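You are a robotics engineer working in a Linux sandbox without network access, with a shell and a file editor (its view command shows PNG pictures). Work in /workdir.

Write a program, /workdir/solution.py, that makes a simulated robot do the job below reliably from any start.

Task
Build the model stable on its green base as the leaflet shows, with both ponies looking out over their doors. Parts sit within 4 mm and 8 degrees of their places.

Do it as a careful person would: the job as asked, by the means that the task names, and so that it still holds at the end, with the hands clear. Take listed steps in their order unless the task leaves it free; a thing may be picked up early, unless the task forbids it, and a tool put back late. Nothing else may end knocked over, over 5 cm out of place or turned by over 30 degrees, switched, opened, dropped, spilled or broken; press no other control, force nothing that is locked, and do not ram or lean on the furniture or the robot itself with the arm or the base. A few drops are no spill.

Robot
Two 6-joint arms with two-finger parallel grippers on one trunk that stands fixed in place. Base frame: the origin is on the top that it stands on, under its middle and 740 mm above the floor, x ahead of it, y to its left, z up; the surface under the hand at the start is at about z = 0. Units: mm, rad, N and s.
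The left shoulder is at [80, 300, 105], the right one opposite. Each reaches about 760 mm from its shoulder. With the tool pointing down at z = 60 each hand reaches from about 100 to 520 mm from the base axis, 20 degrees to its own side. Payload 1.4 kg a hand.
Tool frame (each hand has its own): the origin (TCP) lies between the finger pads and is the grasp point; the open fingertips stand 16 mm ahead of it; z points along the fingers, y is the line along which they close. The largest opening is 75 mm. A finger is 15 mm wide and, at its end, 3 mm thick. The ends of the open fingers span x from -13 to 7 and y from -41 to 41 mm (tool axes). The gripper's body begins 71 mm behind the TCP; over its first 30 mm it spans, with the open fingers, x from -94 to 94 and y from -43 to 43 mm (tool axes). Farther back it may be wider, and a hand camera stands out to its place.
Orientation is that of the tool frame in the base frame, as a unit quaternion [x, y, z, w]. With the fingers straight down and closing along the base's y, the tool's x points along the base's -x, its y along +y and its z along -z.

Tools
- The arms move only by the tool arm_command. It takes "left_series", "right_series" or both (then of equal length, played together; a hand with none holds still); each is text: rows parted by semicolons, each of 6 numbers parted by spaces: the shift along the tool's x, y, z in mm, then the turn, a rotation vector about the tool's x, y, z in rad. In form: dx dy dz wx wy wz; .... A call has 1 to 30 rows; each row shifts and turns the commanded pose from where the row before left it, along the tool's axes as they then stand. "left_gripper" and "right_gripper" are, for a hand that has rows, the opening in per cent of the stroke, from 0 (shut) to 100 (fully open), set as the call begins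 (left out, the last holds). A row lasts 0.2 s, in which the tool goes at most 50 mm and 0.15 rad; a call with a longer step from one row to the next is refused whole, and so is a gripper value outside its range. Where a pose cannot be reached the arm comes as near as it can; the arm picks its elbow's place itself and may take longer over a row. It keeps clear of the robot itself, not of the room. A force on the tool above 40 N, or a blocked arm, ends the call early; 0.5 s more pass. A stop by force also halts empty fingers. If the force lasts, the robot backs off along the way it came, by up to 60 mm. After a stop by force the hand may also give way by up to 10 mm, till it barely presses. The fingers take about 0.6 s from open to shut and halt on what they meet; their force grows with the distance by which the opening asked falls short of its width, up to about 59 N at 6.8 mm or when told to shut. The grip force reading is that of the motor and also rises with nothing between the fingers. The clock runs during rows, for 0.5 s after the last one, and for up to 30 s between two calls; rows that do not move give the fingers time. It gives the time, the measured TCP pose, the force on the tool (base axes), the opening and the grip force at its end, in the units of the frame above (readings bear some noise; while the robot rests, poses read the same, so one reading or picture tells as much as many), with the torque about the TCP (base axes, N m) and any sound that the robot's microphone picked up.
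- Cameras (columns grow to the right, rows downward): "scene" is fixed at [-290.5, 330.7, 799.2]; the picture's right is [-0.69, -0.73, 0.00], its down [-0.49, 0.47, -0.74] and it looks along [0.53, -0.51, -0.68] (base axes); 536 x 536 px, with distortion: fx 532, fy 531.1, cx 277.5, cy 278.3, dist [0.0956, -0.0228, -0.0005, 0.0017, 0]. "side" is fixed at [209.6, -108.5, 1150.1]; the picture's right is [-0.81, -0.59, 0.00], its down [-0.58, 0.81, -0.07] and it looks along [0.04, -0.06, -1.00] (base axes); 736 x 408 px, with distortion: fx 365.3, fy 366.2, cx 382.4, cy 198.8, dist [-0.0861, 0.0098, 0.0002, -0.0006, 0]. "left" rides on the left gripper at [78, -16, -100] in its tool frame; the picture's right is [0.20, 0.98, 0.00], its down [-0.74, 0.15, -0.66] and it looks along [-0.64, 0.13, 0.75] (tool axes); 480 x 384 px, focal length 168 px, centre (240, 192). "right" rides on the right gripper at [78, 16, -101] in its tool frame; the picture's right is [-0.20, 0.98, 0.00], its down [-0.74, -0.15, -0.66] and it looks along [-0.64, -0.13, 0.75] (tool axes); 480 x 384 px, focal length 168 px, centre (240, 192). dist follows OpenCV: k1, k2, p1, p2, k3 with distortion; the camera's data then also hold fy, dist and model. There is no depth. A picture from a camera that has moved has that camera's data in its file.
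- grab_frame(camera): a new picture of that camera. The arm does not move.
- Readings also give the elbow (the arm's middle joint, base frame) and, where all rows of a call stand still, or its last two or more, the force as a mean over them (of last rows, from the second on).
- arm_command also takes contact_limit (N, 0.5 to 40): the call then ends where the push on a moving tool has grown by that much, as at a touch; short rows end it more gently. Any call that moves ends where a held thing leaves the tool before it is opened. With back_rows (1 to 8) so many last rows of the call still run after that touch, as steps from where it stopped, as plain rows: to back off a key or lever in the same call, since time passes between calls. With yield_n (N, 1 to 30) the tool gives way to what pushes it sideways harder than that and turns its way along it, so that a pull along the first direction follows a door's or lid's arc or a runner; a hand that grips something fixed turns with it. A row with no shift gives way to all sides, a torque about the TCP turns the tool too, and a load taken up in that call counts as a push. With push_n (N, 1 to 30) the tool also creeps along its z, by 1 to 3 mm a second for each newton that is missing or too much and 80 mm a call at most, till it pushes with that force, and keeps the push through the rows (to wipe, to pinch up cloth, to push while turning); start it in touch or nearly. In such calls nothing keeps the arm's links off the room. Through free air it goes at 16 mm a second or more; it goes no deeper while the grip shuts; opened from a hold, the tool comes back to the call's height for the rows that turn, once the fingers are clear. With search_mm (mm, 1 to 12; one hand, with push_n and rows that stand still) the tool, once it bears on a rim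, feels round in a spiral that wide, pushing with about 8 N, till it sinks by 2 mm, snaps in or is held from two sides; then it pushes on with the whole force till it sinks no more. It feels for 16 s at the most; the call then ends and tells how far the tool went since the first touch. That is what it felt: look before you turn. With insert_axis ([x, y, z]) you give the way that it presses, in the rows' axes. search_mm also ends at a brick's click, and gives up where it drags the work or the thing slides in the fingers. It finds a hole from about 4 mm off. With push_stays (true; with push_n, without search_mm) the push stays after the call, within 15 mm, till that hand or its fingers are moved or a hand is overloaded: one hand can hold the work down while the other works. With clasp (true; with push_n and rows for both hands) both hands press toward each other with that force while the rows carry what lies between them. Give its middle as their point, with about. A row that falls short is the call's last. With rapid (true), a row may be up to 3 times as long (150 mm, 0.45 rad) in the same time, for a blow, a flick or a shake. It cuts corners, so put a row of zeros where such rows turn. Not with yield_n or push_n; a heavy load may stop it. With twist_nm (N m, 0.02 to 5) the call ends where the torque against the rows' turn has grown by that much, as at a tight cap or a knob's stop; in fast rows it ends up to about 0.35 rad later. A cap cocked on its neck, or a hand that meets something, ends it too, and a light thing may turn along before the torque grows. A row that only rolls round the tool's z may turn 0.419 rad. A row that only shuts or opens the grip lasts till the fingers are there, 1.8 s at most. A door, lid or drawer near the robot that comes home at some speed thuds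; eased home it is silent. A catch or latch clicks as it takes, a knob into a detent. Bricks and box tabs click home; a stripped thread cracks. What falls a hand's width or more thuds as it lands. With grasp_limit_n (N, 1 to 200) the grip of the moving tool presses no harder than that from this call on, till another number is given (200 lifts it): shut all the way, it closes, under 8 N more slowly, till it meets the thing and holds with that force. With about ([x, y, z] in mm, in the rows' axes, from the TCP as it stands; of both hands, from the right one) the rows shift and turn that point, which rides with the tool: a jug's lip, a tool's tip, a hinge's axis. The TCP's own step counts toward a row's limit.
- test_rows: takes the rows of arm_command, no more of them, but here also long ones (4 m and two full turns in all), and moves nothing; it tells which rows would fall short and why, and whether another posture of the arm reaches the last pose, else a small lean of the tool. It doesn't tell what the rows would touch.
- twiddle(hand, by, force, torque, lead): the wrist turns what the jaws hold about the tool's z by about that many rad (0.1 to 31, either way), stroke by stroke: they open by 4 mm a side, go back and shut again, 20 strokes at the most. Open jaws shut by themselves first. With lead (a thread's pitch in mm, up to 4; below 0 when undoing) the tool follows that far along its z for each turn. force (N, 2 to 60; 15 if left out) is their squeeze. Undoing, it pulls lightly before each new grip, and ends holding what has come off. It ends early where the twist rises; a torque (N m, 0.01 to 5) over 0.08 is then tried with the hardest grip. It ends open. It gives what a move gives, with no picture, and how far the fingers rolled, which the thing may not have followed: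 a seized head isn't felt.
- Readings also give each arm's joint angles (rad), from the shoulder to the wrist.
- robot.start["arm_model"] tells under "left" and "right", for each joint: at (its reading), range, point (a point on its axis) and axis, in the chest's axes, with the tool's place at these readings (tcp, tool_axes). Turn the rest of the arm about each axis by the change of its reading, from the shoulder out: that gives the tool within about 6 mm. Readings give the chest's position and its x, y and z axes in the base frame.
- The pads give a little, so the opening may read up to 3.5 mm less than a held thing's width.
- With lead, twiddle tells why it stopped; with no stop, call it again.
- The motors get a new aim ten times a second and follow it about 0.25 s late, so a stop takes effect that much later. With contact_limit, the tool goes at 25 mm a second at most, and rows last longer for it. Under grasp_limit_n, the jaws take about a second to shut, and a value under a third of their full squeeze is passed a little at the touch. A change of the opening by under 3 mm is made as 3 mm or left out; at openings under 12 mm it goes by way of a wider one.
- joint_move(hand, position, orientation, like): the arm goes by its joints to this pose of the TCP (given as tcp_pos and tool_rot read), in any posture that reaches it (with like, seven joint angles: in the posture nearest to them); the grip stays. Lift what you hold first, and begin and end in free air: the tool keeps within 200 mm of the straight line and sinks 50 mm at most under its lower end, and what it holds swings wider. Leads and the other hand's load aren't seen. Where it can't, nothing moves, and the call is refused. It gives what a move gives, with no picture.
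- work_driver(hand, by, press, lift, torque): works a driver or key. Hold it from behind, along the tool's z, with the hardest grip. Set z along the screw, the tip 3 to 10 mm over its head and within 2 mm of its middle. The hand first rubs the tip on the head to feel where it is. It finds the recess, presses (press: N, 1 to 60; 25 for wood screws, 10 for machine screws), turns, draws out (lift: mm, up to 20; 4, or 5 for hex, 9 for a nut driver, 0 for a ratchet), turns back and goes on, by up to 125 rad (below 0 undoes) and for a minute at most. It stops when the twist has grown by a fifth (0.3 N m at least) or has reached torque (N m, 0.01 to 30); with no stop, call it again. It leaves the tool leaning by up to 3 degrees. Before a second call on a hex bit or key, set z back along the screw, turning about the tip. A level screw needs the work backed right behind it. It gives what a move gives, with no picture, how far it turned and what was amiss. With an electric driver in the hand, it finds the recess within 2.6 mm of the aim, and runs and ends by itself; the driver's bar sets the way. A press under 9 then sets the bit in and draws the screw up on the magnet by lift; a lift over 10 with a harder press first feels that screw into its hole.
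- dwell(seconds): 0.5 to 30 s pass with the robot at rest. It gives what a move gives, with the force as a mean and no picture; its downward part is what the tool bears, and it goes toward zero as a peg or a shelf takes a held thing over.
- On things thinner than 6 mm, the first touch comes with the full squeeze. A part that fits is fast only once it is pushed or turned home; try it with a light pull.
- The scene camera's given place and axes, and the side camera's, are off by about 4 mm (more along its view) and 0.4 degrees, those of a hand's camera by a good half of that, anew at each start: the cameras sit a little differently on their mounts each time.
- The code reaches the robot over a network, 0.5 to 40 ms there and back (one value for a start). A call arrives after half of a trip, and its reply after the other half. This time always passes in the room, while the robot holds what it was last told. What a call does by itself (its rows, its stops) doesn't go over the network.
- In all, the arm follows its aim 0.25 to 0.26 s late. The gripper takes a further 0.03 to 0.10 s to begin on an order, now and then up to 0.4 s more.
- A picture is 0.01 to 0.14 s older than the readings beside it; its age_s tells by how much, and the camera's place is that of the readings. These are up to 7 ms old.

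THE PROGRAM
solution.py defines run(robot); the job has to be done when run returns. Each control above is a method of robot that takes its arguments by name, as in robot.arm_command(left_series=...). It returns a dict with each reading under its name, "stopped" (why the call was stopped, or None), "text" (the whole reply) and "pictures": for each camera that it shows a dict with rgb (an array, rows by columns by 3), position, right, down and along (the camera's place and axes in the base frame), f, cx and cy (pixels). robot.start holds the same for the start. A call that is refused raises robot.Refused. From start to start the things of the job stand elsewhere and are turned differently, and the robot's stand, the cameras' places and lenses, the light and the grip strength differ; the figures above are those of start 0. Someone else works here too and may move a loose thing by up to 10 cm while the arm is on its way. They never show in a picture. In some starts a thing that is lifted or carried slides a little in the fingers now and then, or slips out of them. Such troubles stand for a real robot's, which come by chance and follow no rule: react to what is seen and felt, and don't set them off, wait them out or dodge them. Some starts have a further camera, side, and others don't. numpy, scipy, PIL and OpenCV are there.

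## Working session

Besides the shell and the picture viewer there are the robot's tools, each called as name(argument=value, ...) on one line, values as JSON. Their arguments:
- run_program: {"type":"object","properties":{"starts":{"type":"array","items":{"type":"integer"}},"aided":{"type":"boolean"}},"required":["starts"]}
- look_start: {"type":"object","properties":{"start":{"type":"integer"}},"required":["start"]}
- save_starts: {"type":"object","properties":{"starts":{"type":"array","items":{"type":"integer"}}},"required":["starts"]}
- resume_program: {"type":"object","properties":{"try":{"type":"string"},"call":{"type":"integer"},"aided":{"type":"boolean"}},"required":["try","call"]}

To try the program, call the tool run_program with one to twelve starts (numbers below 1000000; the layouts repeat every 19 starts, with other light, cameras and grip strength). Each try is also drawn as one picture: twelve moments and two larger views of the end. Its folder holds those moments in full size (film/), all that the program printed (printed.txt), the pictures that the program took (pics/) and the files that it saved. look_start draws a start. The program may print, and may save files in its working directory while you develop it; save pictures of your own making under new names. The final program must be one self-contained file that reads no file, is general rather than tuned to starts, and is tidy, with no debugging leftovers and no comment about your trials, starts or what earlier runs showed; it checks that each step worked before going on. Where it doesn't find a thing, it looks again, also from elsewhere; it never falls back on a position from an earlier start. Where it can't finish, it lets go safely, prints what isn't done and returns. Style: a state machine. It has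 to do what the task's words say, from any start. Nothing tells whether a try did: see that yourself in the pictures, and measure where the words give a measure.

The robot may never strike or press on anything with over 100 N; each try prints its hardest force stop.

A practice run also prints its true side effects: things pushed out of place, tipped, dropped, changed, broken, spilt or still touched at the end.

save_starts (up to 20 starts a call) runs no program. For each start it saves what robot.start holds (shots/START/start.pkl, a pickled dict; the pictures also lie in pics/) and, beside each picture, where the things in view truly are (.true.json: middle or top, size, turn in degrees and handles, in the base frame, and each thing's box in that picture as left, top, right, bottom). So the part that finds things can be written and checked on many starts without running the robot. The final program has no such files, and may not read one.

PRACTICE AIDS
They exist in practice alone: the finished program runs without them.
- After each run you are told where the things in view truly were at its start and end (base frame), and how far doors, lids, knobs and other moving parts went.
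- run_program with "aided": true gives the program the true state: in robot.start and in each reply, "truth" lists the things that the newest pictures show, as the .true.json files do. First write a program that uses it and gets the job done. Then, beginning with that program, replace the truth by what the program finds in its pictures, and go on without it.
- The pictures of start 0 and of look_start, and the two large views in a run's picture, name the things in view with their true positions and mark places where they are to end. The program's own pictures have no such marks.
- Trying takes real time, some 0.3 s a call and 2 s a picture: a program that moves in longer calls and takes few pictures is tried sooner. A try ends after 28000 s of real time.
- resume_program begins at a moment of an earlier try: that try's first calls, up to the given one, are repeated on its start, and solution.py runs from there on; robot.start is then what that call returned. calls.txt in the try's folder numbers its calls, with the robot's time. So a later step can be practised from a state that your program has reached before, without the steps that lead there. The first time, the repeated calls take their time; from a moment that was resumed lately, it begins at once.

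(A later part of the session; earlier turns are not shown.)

```bash
cd /workdir; ls; wc -l src/*.py dev/*.py
```

```text
build.py
dev
pics
r
runs
shots
solution.py
src
start0
tmp
   165 src/10_math.py
   225 src/20_shapes.py
   354 src/30_vision.py
   151 src/35_finding.py
   172 src/40_space.py
   101 src/45_parts.py
   171 src/50_arm.py
   176 src/60_room.py
   131 src/70_plan.py
   223 src/80_handling.py
    69 src/90_job.py
    73 dev/ba.py
    67 dev/exp.py
    57 dev/fake.py
   125 dev/fit.py
    57 dev/h.py
    68 dev/k.py
  1958 dev/lib.py
    39 dev/off.py
    23 dev/truth.py
    56 dev/v.py
    92 dev/v0.py
    34 dev/x.py
  4587 total
```

```bash
cd /workdir; cat src/80_handling.py src/90_job.py
```

```text
# ---------------------------------------------------------------- handling parts

def survey(room):
    """Looks over the table with both hands' cameras and seeks what is lost."""
    shots = []
    for arm in room.arms:
        if arm.held is None:
            if arm.tool.world[2, 3] < 150 and not room.known():
                reach, bearing = norm((arm.tool.world[:3, 3] - arm.tool.shoulder)[:2]), arm.posture[0] * SIDES[arm.side] / DEG
                arm.slide(arm.station(reach, 180, 15, bearing), arm.station(200, 185, 9, bearing), step=20)
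                arm.grip(30)
            for reach, height, tilt, bearings in ((200, 185, 9, (-45, -5, 35, 72)), (220, 268, 28, (-40, 10, 60))):
                for bearing in bearings:
                    arm.travel(arm.station(reach, height, tilt, bearing))
                    shots.append(room.shoot(arm))
        arm.park()
    for thing in room.loose * 2:
        if thing in room.lost and room.find(thing, shots) and thing in (room.panel_rack, room.roof, room.leaflet):
            for shot in shots:
                room.observe(shot)
    for shot in shots:
        room.observe(shot)
    room.read(room.reply)


def take(arm, thing, grip):
    """Goes to a thing with open fingers, looking as it goes, and shuts them on it."""
    room, kind = arm.room, thing.kind
    arm.grip(grip.width + 2 * kind.room)
    entry = Planner(room, thing).way_in(arm, grip, thing.world, kind.room)
    if entry is None:
        raise Trouble(f"there is no way to the {thing.name}")
    back = entry[:3, 3] - (thing.world @ grip.pose)[:3, 3]
    arm.travel(entry)
    arm.look(thing, 1.5)
    for part in (1, 0.5, 0):
        arm.slide(pose(p=part * back) @ thing.world @ grip.pose, step=8)
        arm.look(thing, 0.3)
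        room.note("take", thing, inverse(thing.world @ grip.pose) @ pose(p=-part * back) @ arm.tool.world)
    offset = untwist(inverse(arm.tool.world) @ thing.world @ grip.pose) * (1, 0, 1, 0, 1, 0)
    arm.grip(0, grasp_limit_n=kind.force)
    arm.send([arm.command] * 3)
    room.note("opening %.1f" % arm.opening)
    if abs(arm.opening - grip.width + 1) > 3:
        raise Trouble(f"the fingers missed the {thing.name}")
    return twist(offset) @ inverse(grip.pose)


def pick_up(arm, thing, grip):
    """Takes a thing and draws it out of its seat."""
    room, depth = arm.room, thing.seat.depth if thing.seat else 0
    out, source = pose(p=(depth + 10) * (thing.seat or thing).world[:3, 2]), thing.parent
    in_hand = take(arm, thing, grip)
    room.estimate.put(thing, arm.tool, in_hand, (1, 0.4, 1, 0.015, 0.02, 0.015), own_axes=False)
    arm.held, arm.held_width, thing.seat = thing, grip.width, None
    arm.slide(out @ arm.tool.world, step=5, free=False)
    support = arm.look(source, 1)
    room.note("in hand", thing, thing.local @ grip.pose, *support[thing], "opening %.1f" % arm.opening)


def check_hold(arm, subject=None):
    """Makes sure that the thing is still in the fingers, and looks whether it has slid there."""
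    room, thing = arm.room, arm.held
    if arm.opening < arm.held_width - 3.5:
        raise Trouble(f"the {thing.name} slipped out of the fingers")
    room.refit(room.shoot(arm, subject, 2), thing, (4, 0.2, 4, 0.005, 0.08, 0.005), own_axes=False)
    room.note("hold", thing.local)


def slide_base(move):
    """Drags the base over the table, pulling the farther the more it lags."""
    arm, base, goal, room = move.arm, move.thing, move.seat.world, move.arm.room
    take(arm, base, move.grip)
    aim = arm.tool.world
    for _ in range(3):
        held, start, aim = inverse(arm.tool.world) @ base.world, aim, goal @ inverse(base.world) @ aim
        arm.slide(aim, start=start, step=6, free=False)
        room.stand(base, arm.tool.world @ held, 4)
        arm.look(base)
        room.note("drag", base, inverse(goal) @ base.world)
        distance, angle = apart(base.world, goal)
        if distance < 5 and angle < 2 * DEG:
            break
    arm.relax()
    arm.grip(move.grip.width + 2 * RELEASE)
    arm.withdraw()
    arm.look(base, 3)


def let_go(arm, seat, turn):
    """Opens the fingers, which leaves the thing in a seat."""
    room, thing = arm.room, arm.held
    arm.relax()
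    arm.grip(arm.held_width + 2 * RELEASE)
    arm.held = None
    if seat.parent is None:
        room.stand(thing, thing.world, 2)
    else:
        thing.seat = seat
        room.estimate.put(thing, seat.parent, seat.local @ rot_z(turn), (1, 1, 1, 0.02, 0.02, 0.02))
    arm.withdraw()
    support = arm.look(thing, 1)
    room.note("left", thing, inverse(seat.world @ rot_z(turn)) @ thing.world, *support[thing])
    if seat.parent is not None:
        room.estimate.put(thing, seat.parent, seat.local @ rot_z(turn), (0.3, 0.3, 0.1, 0.003, 0.003, 0.01))


class Insertion:
    """Sets the held thing into a seat. It is tipped so that one corner dips in first, that corner is pushed into
    the seat's corner, and there the thing is righted while it goes down."""
    HOVER, PUSH, ATTEMPTS = 5.0, 0.6, 10

    def __init__(self, arm, seat, turn):
        self.arm, self.room, self.thing, self.seat, self.turn = arm, arm.room, arm.held, seat, turn
        self.foot = self.thing.kind.foot * (seat.depth > 0)
        self.square = self.foot.all()
        self.inset, self.dip, rise = (4.5, min(3.6, 0.7 * seat.depth), 5.5) if self.square else (2.5, 3.5, 7.0)
        self.tips = np.minimum(np.arctan2(rise, 2 * self.foot - 3), 16 * DEG)
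        self.posts = [self.room.occupant(socket) for socket in seat.between]
        options = [np.array(signs) * (self.foot > 0) for signs in itertools.product((1, -1), repeat=2)]
        self.signs = min(options, key=self.awkwardness)

    def awkwardness(self, signs):
        self.signs, arm = signs, self.arm
        postures = [solve(arm.tool.shoulder, self.hand(self.inset, z), 0.03) for z in (-self.dip, self.HOVER + 5)]
        if any(q is None for q in postures):
            return np.inf
        gap = self.room.space(arm, self.thing).gap(arm_balls(arm.tool.shoulder, postures[0], arm.balls(loaded=False)))
        nearside = self.rim[:3, :2] @ signs @ self.hand(0, 0)[:3, 0]
        return 0.12 / min(map(slack, postures)) + 6 / max(gap, 0.1) + 0.3 * nearside

    @property
    def rim(self):
        """The thing's pose when its foot is level with the rim, or with the tops of the posts."""
        if self.posts:
            return span(*(apply(post.world, POST_HEIGHT * UP) for post in self.posts)) @ rot_z(self.turn)
        return self.seat.world @ rot_z(self.turn) @ shift(z=self.seat.depth)

    @property
    def corner(self):
        return np.r_[self.signs * self.foot, 0]

    def hand(self, inset, height, tipped=1.0):
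        """The tool's pose with the low corner that far inside its place and that high over the rim."""
        about_y, about_x = tipped * self.tips * self.signs * (1, -1)
        tip = about(self.corner, twist((0, 0, 0, about_x, about_y, 0)))
        return self.rim @ shift(*(-inset * self.signs), height) @ tip @ inverse(self.thing.local)

    def measure(self, label, look=True):
        """Looks how far the low corner is inside its place along x and y, how high it is, and how far the other end
        is off to the side."""
        if look:
            self.arm.look(self.seat.parent, 0.5)
        relative = inverse(self.rim) @ self.thing.world
        miss = (apply(relative, self.corner) - self.corner) * np.r_[np.where(self.signs == 0, 1, -self.signs), 1]
        miss = np.r_[miss, apply(relative, -self.corner)[1] + self.corner[1]]
        self.room.note(label, miss, untwist(relative)[3:] / DEG)
        return miss

    def aim(self):
        """Brings the low corner over its way in."""
        for _ in range(5):
            self.arm.slide(self.hand(self.inset, self.HOVER), step=4)
            x, y, z, aside = self.measure("hover")
            x, y = (x, y) - self.inset * abs(self.signs)
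            if self.square:
                good = max(abs(x), abs(y)) < 2
            else:
                good = max(abs(x) / (1 + abs(self.signs[0])), abs(y), abs(aside)) < 0.8 or not self.seat.depth
            if good and abs(z - self.HOVER) < 2.5:
                break

    def cornered(self, height, tipped=1.0):
        """The goal that keeps the low corner pushed into the seat's corner."""
        if not self.square:
            return self.hand(-2.5, height, tipped)
        force = self.rim[:3, :2] @ self.signs * self.PUSH
        return self.arm.pressing(self.hand(0, height, tipped), apply(self.rim, self.corner), force)

    def enter(self):
        """Tries to get the foot in and tells whether it is."""
        arm, depth = self.arm, self.seat.depth
        arm.slide(last := self.hand(self.inset, -self.dip), step=3, free=False)
        if self.signs.any():
            self.measure("dip")
            arm.slide(self.hand(0, -self.dip), last := self.cornered(-self.dip), step=2, free=False)
            x, y, z, _ = self.measure("push")
            if self.square and min(x, y) < -3:
                self.dip += 1.2
                return False
            if z > 0.5:
                return False
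        deep = min(depth + 2.5, 10)
        arm.slide(self.cornered(-min(self.dip + 3 * self.square + 1, deep)), self.cornered(-deep, 0), step=3, start=last, free=False)
        x, y, z, aside = self.measure("righted")
        middle = (inverse(self.rim) @ self.thing.world)[2, 3]
        if depth < 6:
            return middle < -1.2 and max(abs(x), abs(y), abs(aside)) < 0.8 - 0.6 * middle
        return max(z, 2 * middle - z) < -4

    def lower(self):
        """Takes the thing down to the seat's floor."""
        self.posts, depth = [], self.seat.depth
        for height in [*np.arange(-40, -depth, -35), -depth - 1]:
            self.arm.slide(self.hand(0, height, 0), step=5, free=False)
            if self.measure("lower")[2] > height + 6:
                raise Trouble(f"the {self.thing.name} sticks")

    def run(self):
        arm, room = self.arm, self.room
        room.note("signs", self.signs)
        arm.travel(self.hand(self.inset, self.HOVER + (5 if self.posts else 15)))
        for _ in range(self.ATTEMPTS):
            for post in self.posts:
                room.estimate.loosen(post, (0, 0, 0, 0.008, 0.008, 0))
            check_hold(arm, self.seat.parent)
            self.aim()
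            if not self.seat.depth or self.enter():
                return self.lower()
            room.note("RETRY")
            height = self.measure("failed", look=False)[2]
            arm.slide(shift(z=self.HOVER + 2 - min(height, 0)) @ arm.tool.world, step=4, free=False)
        raise Trouble(f"the {self.thing.name} does not go in")
# ---------------------------------------------------------------- the job

class Job:
    """The state machine. Each state is a method that does one step and returns the next state, or None at the end."""

    def __init__(self, robot):
        self.room = Room(robot)
        self.goal = self.move = None

    def run(self, state):
        while state:
            state = state()

    def survey(self):
        survey(self.room)
        return self.arrange

    def arrange(self):
        room = self.room
        self.inspect(room.base)
        move = base_move(room)
        if move:
            slide_base(move)
        return self.choose

    def use(self, arm):
        for other in self.room.arms:
            if other is not arm:
                other.park()
        return arm

    def inspect(self, thing, arm=None):
        room = self.room
        arm = self.use(arm or room.nearest_arm(thing))
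        arm.travel(next(arm.viewpoints(apply(thing.world, thing.shape.corners.mean(0)))))
        support = arm.look(thing, 3)
        room.note("inspect", thing, *support[thing])

    def choose(self):
        room = self.room
        shoulder, taken = room.nearest_arm(room.base).tool.shoulder, [thing.seat for thing in room.things]
        free = next((free for step in room.steps if (free := [seat for seat in step if seat not in taken])), None)
        if free is None:
            return self.finish
        self.goal = max(free, key=lambda seat: norm(seat.world[:3, 3] - shoulder))
        spare = [thing for thing in room.things if thing.kind is self.goal.kind and thing.parent is not room.base]
        thing = min(spare, key=lambda thing: norm(thing.world[:3, 3] - shoulder))
        self.inspect(thing)
        self.move = move = Planner(room, thing).next_move(self.goal)
        room.note("=====", thing, self.goal.local[:2, 3], move.arm.side, move.seat is self.goal, inverse(move.grip.pose), move.cost)
        return self.pick

    def pick(self):
        pick_up(self.use(self.move.arm), self.move.thing, self.move.grip)
        return self.place

    def place(self):
        move = self.move
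        Insertion(move.arm, move.seat, move.turn).run()
        let_go(move.arm, move.seat, move.turn)
        return self.choose

    def finish(self):
        self.use(None)


def run(robot):
    job = Job(robot)
    job.run(job.survey)
```

```bash
cd /workdir; cat src/10_math.py src/20_shapes.py
```

```text
"""Builds the model stable as its leaflet shows.

Lengths are in mm and angles in rad. Poses are 4 x 4 matrices, in the robot's base frame unless said otherwise.
"""
import functools
import itertools

import cv2
import numpy as np
from scipy.linalg import expm
from scipy.spatial import ConvexHull
from scipy.spatial.transform import Rotation

DEG = np.pi / 180
UP = np.array([0.0, 0.0, 1.0])
norm = np.linalg.norm


# ---------------------------------------------------------------- poses

def pose(R=np.eye(3), p=(0, 0, 0)):
    T = np.eye(4)
    T[:3, :3], T[:3, 3] = R, p
    return T


def shift(x=0.0, y=0.0, z=0.0):
    return pose(p=(x, y, z))


def rot_x(a):
    c, s = np.cos(a), np.sin(a)
    return np.array([[1, 0, 0, 0], [0, c, -s, 0], [0, s, c, 0], [0, 0, 0, 1]])


def rot_y(a):
    c, s = np.cos(a), np.sin(a)
    return np.array([[c, 0, s, 0], [0, 1, 0, 0], [-s, 0, c, 0], [0, 0, 0, 1]])


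def rot_z(a):
    c, s = np.cos(a), np.sin(a)
    return np.array([[c, -s, 0, 0], [s, c, 0, 0], [0, 0, 1, 0], [0, 0, 0, 1]])


def flat(x, y, yaw, z=0.0):
    """An upright pose."""
    return shift(x, y, z) @ rot_z(yaw)


def span(a, b):
    """The upright pose midway between two points, with its x from a to b."""
    x, y, z = (a + b) / 2
    return flat(x, y, np.arctan2(b[1] - a[1], b[0] - a[0]), z)


def twist(d):
    """The pose for a shift d[:3] and a rotation vector d[3:]."""
    return pose(cv2.Rodrigues(np.array(d[3:], float))[0], d[:3])


def untwist(T):
    return np.r_[T[:3, 3], Rotation.from_matrix(T[:3, :3]).as_rotvec()]


def inverse(T):
    return pose(T[:3, :3].T, -T[:3, :3].T @ T[:3, 3])


def apply(T, points):
    return np.asarray(points, float) @ T[:3, :3].T + T[:3, 3]


def about(point, T):
    """The motion T, carried out about a point instead of the origin."""
    return pose(p=point) @ T @ pose(p=-np.asarray(point, float))


def skew(v):
    return np.array([[0, -v[2], v[1]], [v[2], 0, -v[0]], [-v[1], v[0], 0]])


def adjoint(T):
    """Turns a small twist in the frame T into the same motion in the outer frame."""
    A = np.zeros((6, 6))
    A[:3, :3] = A[3:, 3:] = T[:3, :3]
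    A[:3, 3:] = skew(T[:3, 3]) @ T[:3, :3]
    return A


def heading(T):
    return np.arctan2(T[1, 0] - T[0, 1], T[0, 0] + T[1, 1])


def lean(T):
    return np.arccos(np.clip(T[2, 2], -1, 1))


def wrap(a):
    return (a + np.pi) % (2 * np.pi) - np.pi


def apart(A, B):
    """The distance and the angle between two poses."""
    cosine = (np.sum(A[:3, :3] * B[:3, :3]) - 1) / 2
    return norm(A[:3, 3] - B[:3, 3]), np.arccos(np.clip(cosine, -1, 1))


def line(A, B, mm=10.0, rad=0.05):
    """Poses along the straight way from A to B, without A."""
    turn, way = untwist(inverse(A) @ B)[3:], B[:3, 3] - A[:3, 3]
    count = max(1, int(np.ceil(max(norm(way) / mm, norm(turn) / rad))))
    return [pose(p=way * k / count) @ A @ twist(np.r_[0, 0, 0, turn * k / count]) for k in range(1, count + 1)]


# ---------------------------------------------------------------- the arms' kinematics

SIDES = {"left": 1.0, "right": -1.0}
UPPER_ARM, FOREARM, WRIST, TOOL = 264.0, np.array([-60.0, 0.0, 245.0]), 74.0, np.array([44.0, 0.0, 166.3])
JOINT_AXES = (2, 1, 1, 1, 0, 2)
JOINT_LOW = np.array([-2.5, -1.5359, 0.45, -1.5359, -1.5359, -2.0595])
JOINT_HIGH = np.array([2.5, 2.0595, 3.054, 1.5359, 1.5359, 2.0595])
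SHOULDERS = {side: np.array([60.0, 300.0 * sign, 105.0]) for side, sign in SIDES.items()}


def links(shoulder, q):
    """The frames of the six joints and that of the tool."""
    steps = (pose(p=shoulder) @ rot_z(q[0]), shift(20) @ rot_y(q[1]), shift(z=UPPER_ARM) @ rot_y(q[2]),
             pose(p=FOREARM) @ rot_y(q[3]), shift(z=WRIST) @ rot_x(q[4]), rot_z(q[5]), pose(p=TOOL))
    return list(itertools.accumulate(steps, np.matmul))


def forward(shoulder, q):
    return links(shoulder, q)[-1]


def solve(shoulder, T, margin=0.0):
    """The joint angles for a pose of the tool, or None if they are not that far within their limits."""
    wrist = T[:3, 3] - T[:3, :3] @ TOOL - shoulder
    yaw = np.arctan2(wrist[1], wrist[0])
    M = rot_z(-yaw) @ T
    pitch = np.arctan2(M[0, 2], M[2, 2]) % (2 * np.pi)
    r, z = np.hypot(wrist[0], wrist[1]) - 20 - WRIST * np.sin(pitch), wrist[2] - WRIST * np.cos(pitch)
    forearm = np.hypot(FOREARM[0], FOREARM[2])
    cosine = (r * r + z * z - UPPER_ARM ** 2 - forearm ** 2) / (2 * UPPER_ARM * forearm)
    if abs(cosine) > 1:
        return None
    bend = np.arccos(cosine)
    upper = np.arctan2(r, z) - np.arctan2(forearm * np.sin(bend), UPPER_ARM + forearm * cosine)
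    elbow = bend + np.arctan2(-FOREARM[0], FOREARM[2])
    q = np.array([yaw, upper, elbow, pitch - upper - elbow, -np.arcsin(np.clip(M[1, 2], -1, 1)),
                  np.arctan2(M[1, 0], M[1, 1])])
    return q if slack(q) >= margin else None


def slack(q):
    """How far the nearest joint is from its limit."""
    return min((q - JOINT_LOW).min(), (JOINT_HIGH - q).min())


def joint_motions(shoulder, q):
    """The tool's twist in the base frame for a turn of each joint (6 x 6)."""
    frames = np.array(links(shoulder, q)[:6])
    axes = frames[np.arange(6), :3, JOINT_AXES]
    return np.vstack([np.cross(frames[:, :3, 3], axes).T, axes.T])
# ---------------------------------------------------------------- shapes

PAINTS = {
    "table": (202, 163, 112), "rack": (195, 165, 120), "rack side": (150, 118, 76), "hole": (70, 50, 25),
    "grass": (112, 152, 92), "grass side": (62, 80, 46), "socket": (50, 68, 42), "straw": (182, 160, 88),
    "straw side": (105, 88, 35), "white": (170, 168, 164), "white top": (228, 228, 226), "groove": (76, 75, 73),
    "red": (98, 30, 34), "red top": (190, 78, 80), "tan": (120, 94, 58), "tan top": (235, 208, 155),
    "green": (42, 68, 46), "green top": (76, 120, 94), "bars": (55, 50, 48), "slate": (88, 94, 106),
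    "water": (105, 165, 220), "zinc": (195, 197, 203), "zinc side": (80, 72, 60), "gold": (150, 110, 25),
    "finger": (56, 56, 57), "paper": (205, 203, 195), "brown coat": (105, 52, 28), "grey coat": (170, 167, 162),
    "unknown": (128, 128, 128),
}
PAINT = {name: index for index, name in enumerate(PAINTS)}
ROUGH = PAINT["brown coat"]  # From this paint on, faces are too inexact to have edges that count.


class Shape:
    """Painted faces (a corner and two sides, turning left when seen from outside), edges, and boxes that fill it."""

    def __init__(self):
        self.faces, self.three, self.paints, self.edges, self.solids = [], [], [], [], []
        self.corners = self.telling = None

    def face(self, corner, u, v, paint, three=False):
        self.faces.append(np.array([corner, u, v], float))
        self.three.append(three)
        self.paints.append(PAINT[paint])

    def outline(self, points):
        self.edges += [np.array([a, b], float) for a, b in zip(points, np.roll(points, -1, 0))]

    def polygon(self, points, paint):
        points = np.array(points, float)
        for b, c in zip(points[1:], points[2:]):
            self.face(points[0], b - points[0], c - points[0], paint, three=True)
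        self.outline(points)

    def patch(self, corner, u, v, paint):
        self.face(corner, u, v, paint)
        self.outline(np.array(corner) + np.array([np.zeros(3), u, np.add(u, v), v]))

    def box(self, low, high, paint, top=None, holes=(), solid=True):
        """A box; each hole in its top is (x, y, length, width, depth, the walls' paint, the floor's)."""
        low, size = np.array(low, float), np.subtract(high, low)
        sides = np.diag(size)
        for k in range(3):
            u, v = sides[(k + 1) % 3], sides[(k + 2) % 3]
            self.patch(low, v, u, paint)
            if k < 2:
                self.patch(low + sides[k], u, v, paint)
        self.pierced_top(low, high, top or paint, holes)
        if solid:
            self.solid(low, high)
        return self

    def pierced_top(self, low, high, paint, holes):
        spans = [(x - dx / 2, x + dx / 2, y - dy / 2, y + dy / 2) for x, y, dx, dy, *_ in holes]
        for y0, y1 in itertools.pairwise(sorted({low[1], high[1], *(y for span in spans for y in span[2:])})):
            cuts = sorted(x for span in spans if span[2] < (y0 + y1) / 2 < span[3] for x in span[:2])
            for x0, x1 in np.reshape([low[0], *cuts, high[0]], (-1, 2)):
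                self.face((x0, y0, high[2]), (x1 - x0, 0, 0), (0, y1 - y0, 0), paint)
        for (x0, x1, y0, y1), (*_, depth, wall, floor) in zip(spans, holes):
            rim = np.array([(x0, y0, high[2]), (x1, y0, high[2]), (x1, y1, high[2]), (x0, y1, high[2])])
            for a, b in zip(rim, np.roll(rim, -1, 0)):
                self.patch(a, b - a, -depth * UP, wall)
            self.face(rim[0] - depth * UP, rim[1] - rim[0], rim[3] - rim[0], floor)

    def hull(self, points, paint):
        """The convex hull of some points."""
        points = np.array(points, float)
        hull = ConvexHull(points)
        for corners, plane in zip(points[hull.simplices], hull.equations):
            outward = np.cross(corners[1] - corners[0], corners[2] - corners[0]) @ plane[:3] > 0
            self.polygon(corners if outward else corners[::-1], paint)
        return self

    def solid(self, low, high, T=np.eye(4)):
        self.solids.append((T @ pose(p=np.add(low, high) / 2), np.subtract(high, low) / 2))
        return self

    def dots(self, count, random):
        """Random points of its telling paints: places, normals as long as the area that each stands for, paints."""
        normals = np.cross(self.faces[:, 1], self.faces[:, 2]) * (1 - self.three[:, None] / 2)
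        areas = norm(normals, axis=1)
        areas *= (normals[:, 2] > -0.9 * areas) & np.isin(self.paints, self.telling)
        face = random.choice(len(areas), count, p=areas / areas.sum())
        parts = random.random((count, 2))
        parts = np.where((self.three[face] * parts.sum(1) > 1)[:, None], 1 - parts, parts)
        places = self.faces[face, 0] + np.einsum("nk,nkj->nj", parts, self.faces[face, 1:])
        return places, normals[face] / areas[face, None] * areas.sum() / count, self.paints[face]

    def done(self, *telling):
        """Ends the description; the telling paints are those by which the shape is sought."""
        self.telling = [PAINT[paint] for paint in telling]
        self.faces, self.paints = np.array(self.faces), np.array(self.paints)
        self.three = np.array(self.three, np.float32)
        unique = {tuple(sorted(map(tuple, np.round(edge, 4)))): edge for edge in self.edges}
        self.edges = np.array(list(unique.values()))
        self.corners = np.array(list(itertools.product(*zip(self.edges.min((0, 1)), self.edges.max((0, 1))))))
        return self


# The kit. Each part's origin is the middle of its underside; the stable's front is the base's -y.
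BASE_TOP, SOCKET_DEPTH, RECESS_DEPTH, RACK_TOP, RACK_FLOOR = 16.0, 11.0, 4.3, 19.5, 5.0
POST_HEIGHT, PANEL_HALF, WALL_HEIGHT, DOOR_HEIGHT = 117.0, 50.5, 100.0, 56.0
SOCKETS = [(x, y) for y in (80, -30) for x in (-110, 0, 110)]
STALLS, TROUGH_PLACE = [(-55, 25), (55, 25)], (55, -72)
POST_HOLES, VANE_HOLE = [48.0 * (k - 2.5) for k in range(6)], 163.2
PANEL_SLOTS = [39.0 * (3 - k) for k in range(7)]
CUPOLA_HALF, CUPOLA_TOP = 13.0, 72.0


def base_shape():
    holes = [(x, y, 18.8, 18.8, SOCKET_DEPTH, "socket", "socket") for x, y in SOCKETS]
    holes += [(x, y, 29.4, 59.4, RECESS_DEPTH, "socket", "grass") for x, y in STALLS]
    holes += [(*TROUGH_PLACE, 51.4, 23.4, RECESS_DEPTH, "socket", "grass")]
    return Shape().box((-130, -97, 0), (130, 97, BASE_TOP), "grass side", "grass", holes).done("grass")


def post_rack_shape():
    depth = RACK_TOP - RACK_FLOOR
    holes = [(x, 0, 20.4, 20.4, depth, "hole", "hole") for x in POST_HOLES] + [(VANE_HOLE, 0, 7.4, 7.4, depth, "hole", "hole")]
    return Shape().box((-139, -24, 0), (177, 24, RACK_TOP), "rack side", "rack", holes).done("rack", "rack side")


def panel_rack_shape():
    holes = [(0, y, 104.5, 7.2, RACK_TOP - RACK_FLOOR, "hole", "hole") for y in PANEL_SLOTS]
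    return Shape().box((-58.1, -135.4, 0), (58.1, 135.4, RACK_TOP), "rack side", "rack", holes).done()


def post_shape():
    shape = Shape().box((-9, -9, 0), (9, 9, SOCKET_DEPTH), "white", solid=False)
    shape.box((-4.1, -4.1, SOCKET_DEPTH), (4.1, 4.1, POST_HEIGHT), "groove", "white top", solid=False)
    for x, y in itertools.product((-9, 2.85), repeat=2):
        shape.box((x, y, SOCKET_DEPTH), (x + 6.15, y + 6.15, POST_HEIGHT), "white", "white top", solid=False)
    return shape.solid((-9, -9, 0), (9, 9, POST_HEIGHT)).done("white")


def panel_shape(paint, height, prints, *telling):
    """A panel with prints (half width, bottom, top, paint) on both faces, each over the one before."""
    shape = Shape().box((-PANEL_HALF, -2.5, 0), (PANEL_HALF, 2.5, height), paint, paint + " top")
    for layer, (half, bottom, top, colour) in enumerate(prints, 1):
        for sign in (1, -1):
            shape.patch((-half * sign, -(2.5 + 0.01 * layer) * sign, bottom), (2 * half * sign, 0, 0),
                        (top - bottom) * UP, colour)
    return shape.done(*telling)


def roof_shape():
    shape, half, wide, eave, ridge, slab = Shape(), 130.0, 78.0, 10.5, 47.0, 2.6
    for sign in (1, -1):
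        slope, along = np.array([0, -wide * sign, eave - ridge]), (2 * half * sign, 0, 0)
        shape.patch((-half * sign, 0, ridge), slope, along, "slate")
        shape.patch((-half * sign, -wide * sign, eave), -slab * UP, along, "slate")
        shape.patch((half * sign, 0, ridge), slope, -slab * UP, "slate")
        shape.patch((half * sign, 0, ridge), -slab * UP, slope * [1, -1, 1], "slate")
        shape.polygon([(126.7 * sign, -76 * sign, 8), (126.7 * sign, 76 * sign, 8), (126.7 * sign, 0, 44)], "red")
        shape.solid((-half, -86, -10), (half, 0, 0),
                    rot_z(np.pi * (sign < 0)) @ shift(z=ridge) @ rot_x(np.arctan2(ridge - eave, wide)))
    shape.box((-127, -72, 0), (127, 72, 8), "white")
    return shape.box((-CUPOLA_HALF, -CUPOLA_HALF, 38), (CUPOLA_HALF, CUPOLA_HALF, CUPOLA_TOP), "white", "white top",
                     [(0, 0, 7, 7, 14, "groove", "groove")]).done("slate")


def trough_shape():
    shape = Shape().box((-25, -11, 0), (25, 11, 20), "zinc side", "zinc")
    shape.patch((-22.8, -8.8, 20.01), (45.6, 0, 0), (0, 17.6, 0), "water")
    return shape.done("water")


def wall_shape():
    return panel_shape("red", WALL_HEIGHT, [(50.4, 95.2, 99.9, "white"), (17.2, 53, 82.5, "white"),
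                                            (14.5, 55.5, 80, "unknown")], "red", "red top")


def divider_shape():
    return panel_shape("tan", WALL_HEIGHT, [(42.5, 59.2, 92.5, "bars")])


def door_shape():
    return panel_shape("green", DOOR_HEIGHT, [(44, 0, 55, "white"), (38, 5, 50, "unknown")], "green top")


def leaflet_shape():
    """A card that leans back on its stand; its origin is the middle of its lower edge."""
    shape, slope = Shape(), np.array([151.0, 0, 262.0])
    shape.patch((0, 212.4, 0), (0, -424.8, 0), 0.4 * slope, "paper")
    shape.patch((0, 212.4, 0) + 0.4 * slope, (0, -424.8, 0), 0.6 * slope, "unknown")
    return shape.solid((0, -213, 0), (90, 213, 303), rot_y(np.arctan2(slope[0], slope[2]))).done("paper")


def pony_shape(coat):
    shape = Shape().box((-29, -14, 0), (29, 14, 6.2), "straw side", "straw")
    for points in ([(-25, 6, 38), (-25, 6, 53), (-16, 9, 37), (-16, 9, 55), (22, 7, 37), (22, 7, 54)],
                   [(10, 4, 52), (24, 4, 45), (25, 2, 76), (33, 3, 66)], [(29, 3, 77), (31, 3, 65), (47, 2, 62)]):
        shape.hull(points + [(x, -y, z) for x, y, z in points], coat)
    shape.box((-36, -1.5, 24), (-25, 1.5, 55), "unknown").solid((-24, -9, 6), (23, 9, 56))
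    return shape.solid((12, -4, 56), (38, 4, 79)).solid((38, -3.5, 58), (47, 3.5, 70)).done(coat, "straw")


def vane_shape():
    """A round stem under an arrow that points along x, with a horse on it."""
    ring = np.array([(np.cos(a), np.sin(a)) for a in np.arange(12) * np.pi / 6])
    shape = Shape().hull([(x, y, z) for x, y in 3 * ring for z in (0, 44.5)], "gold")
    shape.hull([(x, y, 46 + z) for y, z in 1.7 * ring[::2] for x in (-18, 15.5)], "gold")
    shape.hull([(15.5, y, 46 + z) for y, z in 4.5 * ring[::2]] + [(23, 0, 46)], "gold")
    shape.box((-15, -3, 49), (9, 3, 67), "unknown", solid=False).box((4, -1.5, 67), (16, 1.5, 75), "unknown", solid=False)
    return shape.solid((-3, -3, 0), (3, 3, 44)).solid((-18, -3, 44), (16, 3, 75)).solid((15, -4, 42), (23, 4, 50)).done("gold")


# Cuts through a finger: z, x of the camera's side, x of the back, y of the inner face and of the outer.
FINGER = np.array([(16, 4.8, -4.3, 0, 3), (3, 5.4, -17.5, 0, 5), (-11.5, 5.4, -29.5, 0.7, 7.5),
                   (-44.8, 5.7, -60.4, 2.9, 21.3), (-52.3, 5.7, -74, 2.9, 24.3)])


def finger_shape(sign):
    cuts = [np.array([(front, inner, z), (front, outer, z), (back, min(outer, 8), z), (back, inner, z)])[::sign]
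            * (1, sign, 1) for z, front, back, inner, outer in FINGER]
    shape = Shape()
    shape.polygon(cuts[0], "finger")
    for a, b in itertools.pairwise(cuts):
        for k in range(4):
            shape.polygon([a[k - 1], b[k - 1], b[k]], "finger")
            shape.polygon([a[k - 1], b[k], a[k]], "finger")
    return shape.box((-90, min(0, 27 * sign), -70), (8, max(0, 27 * sign), -52.3), "unknown").done()
```

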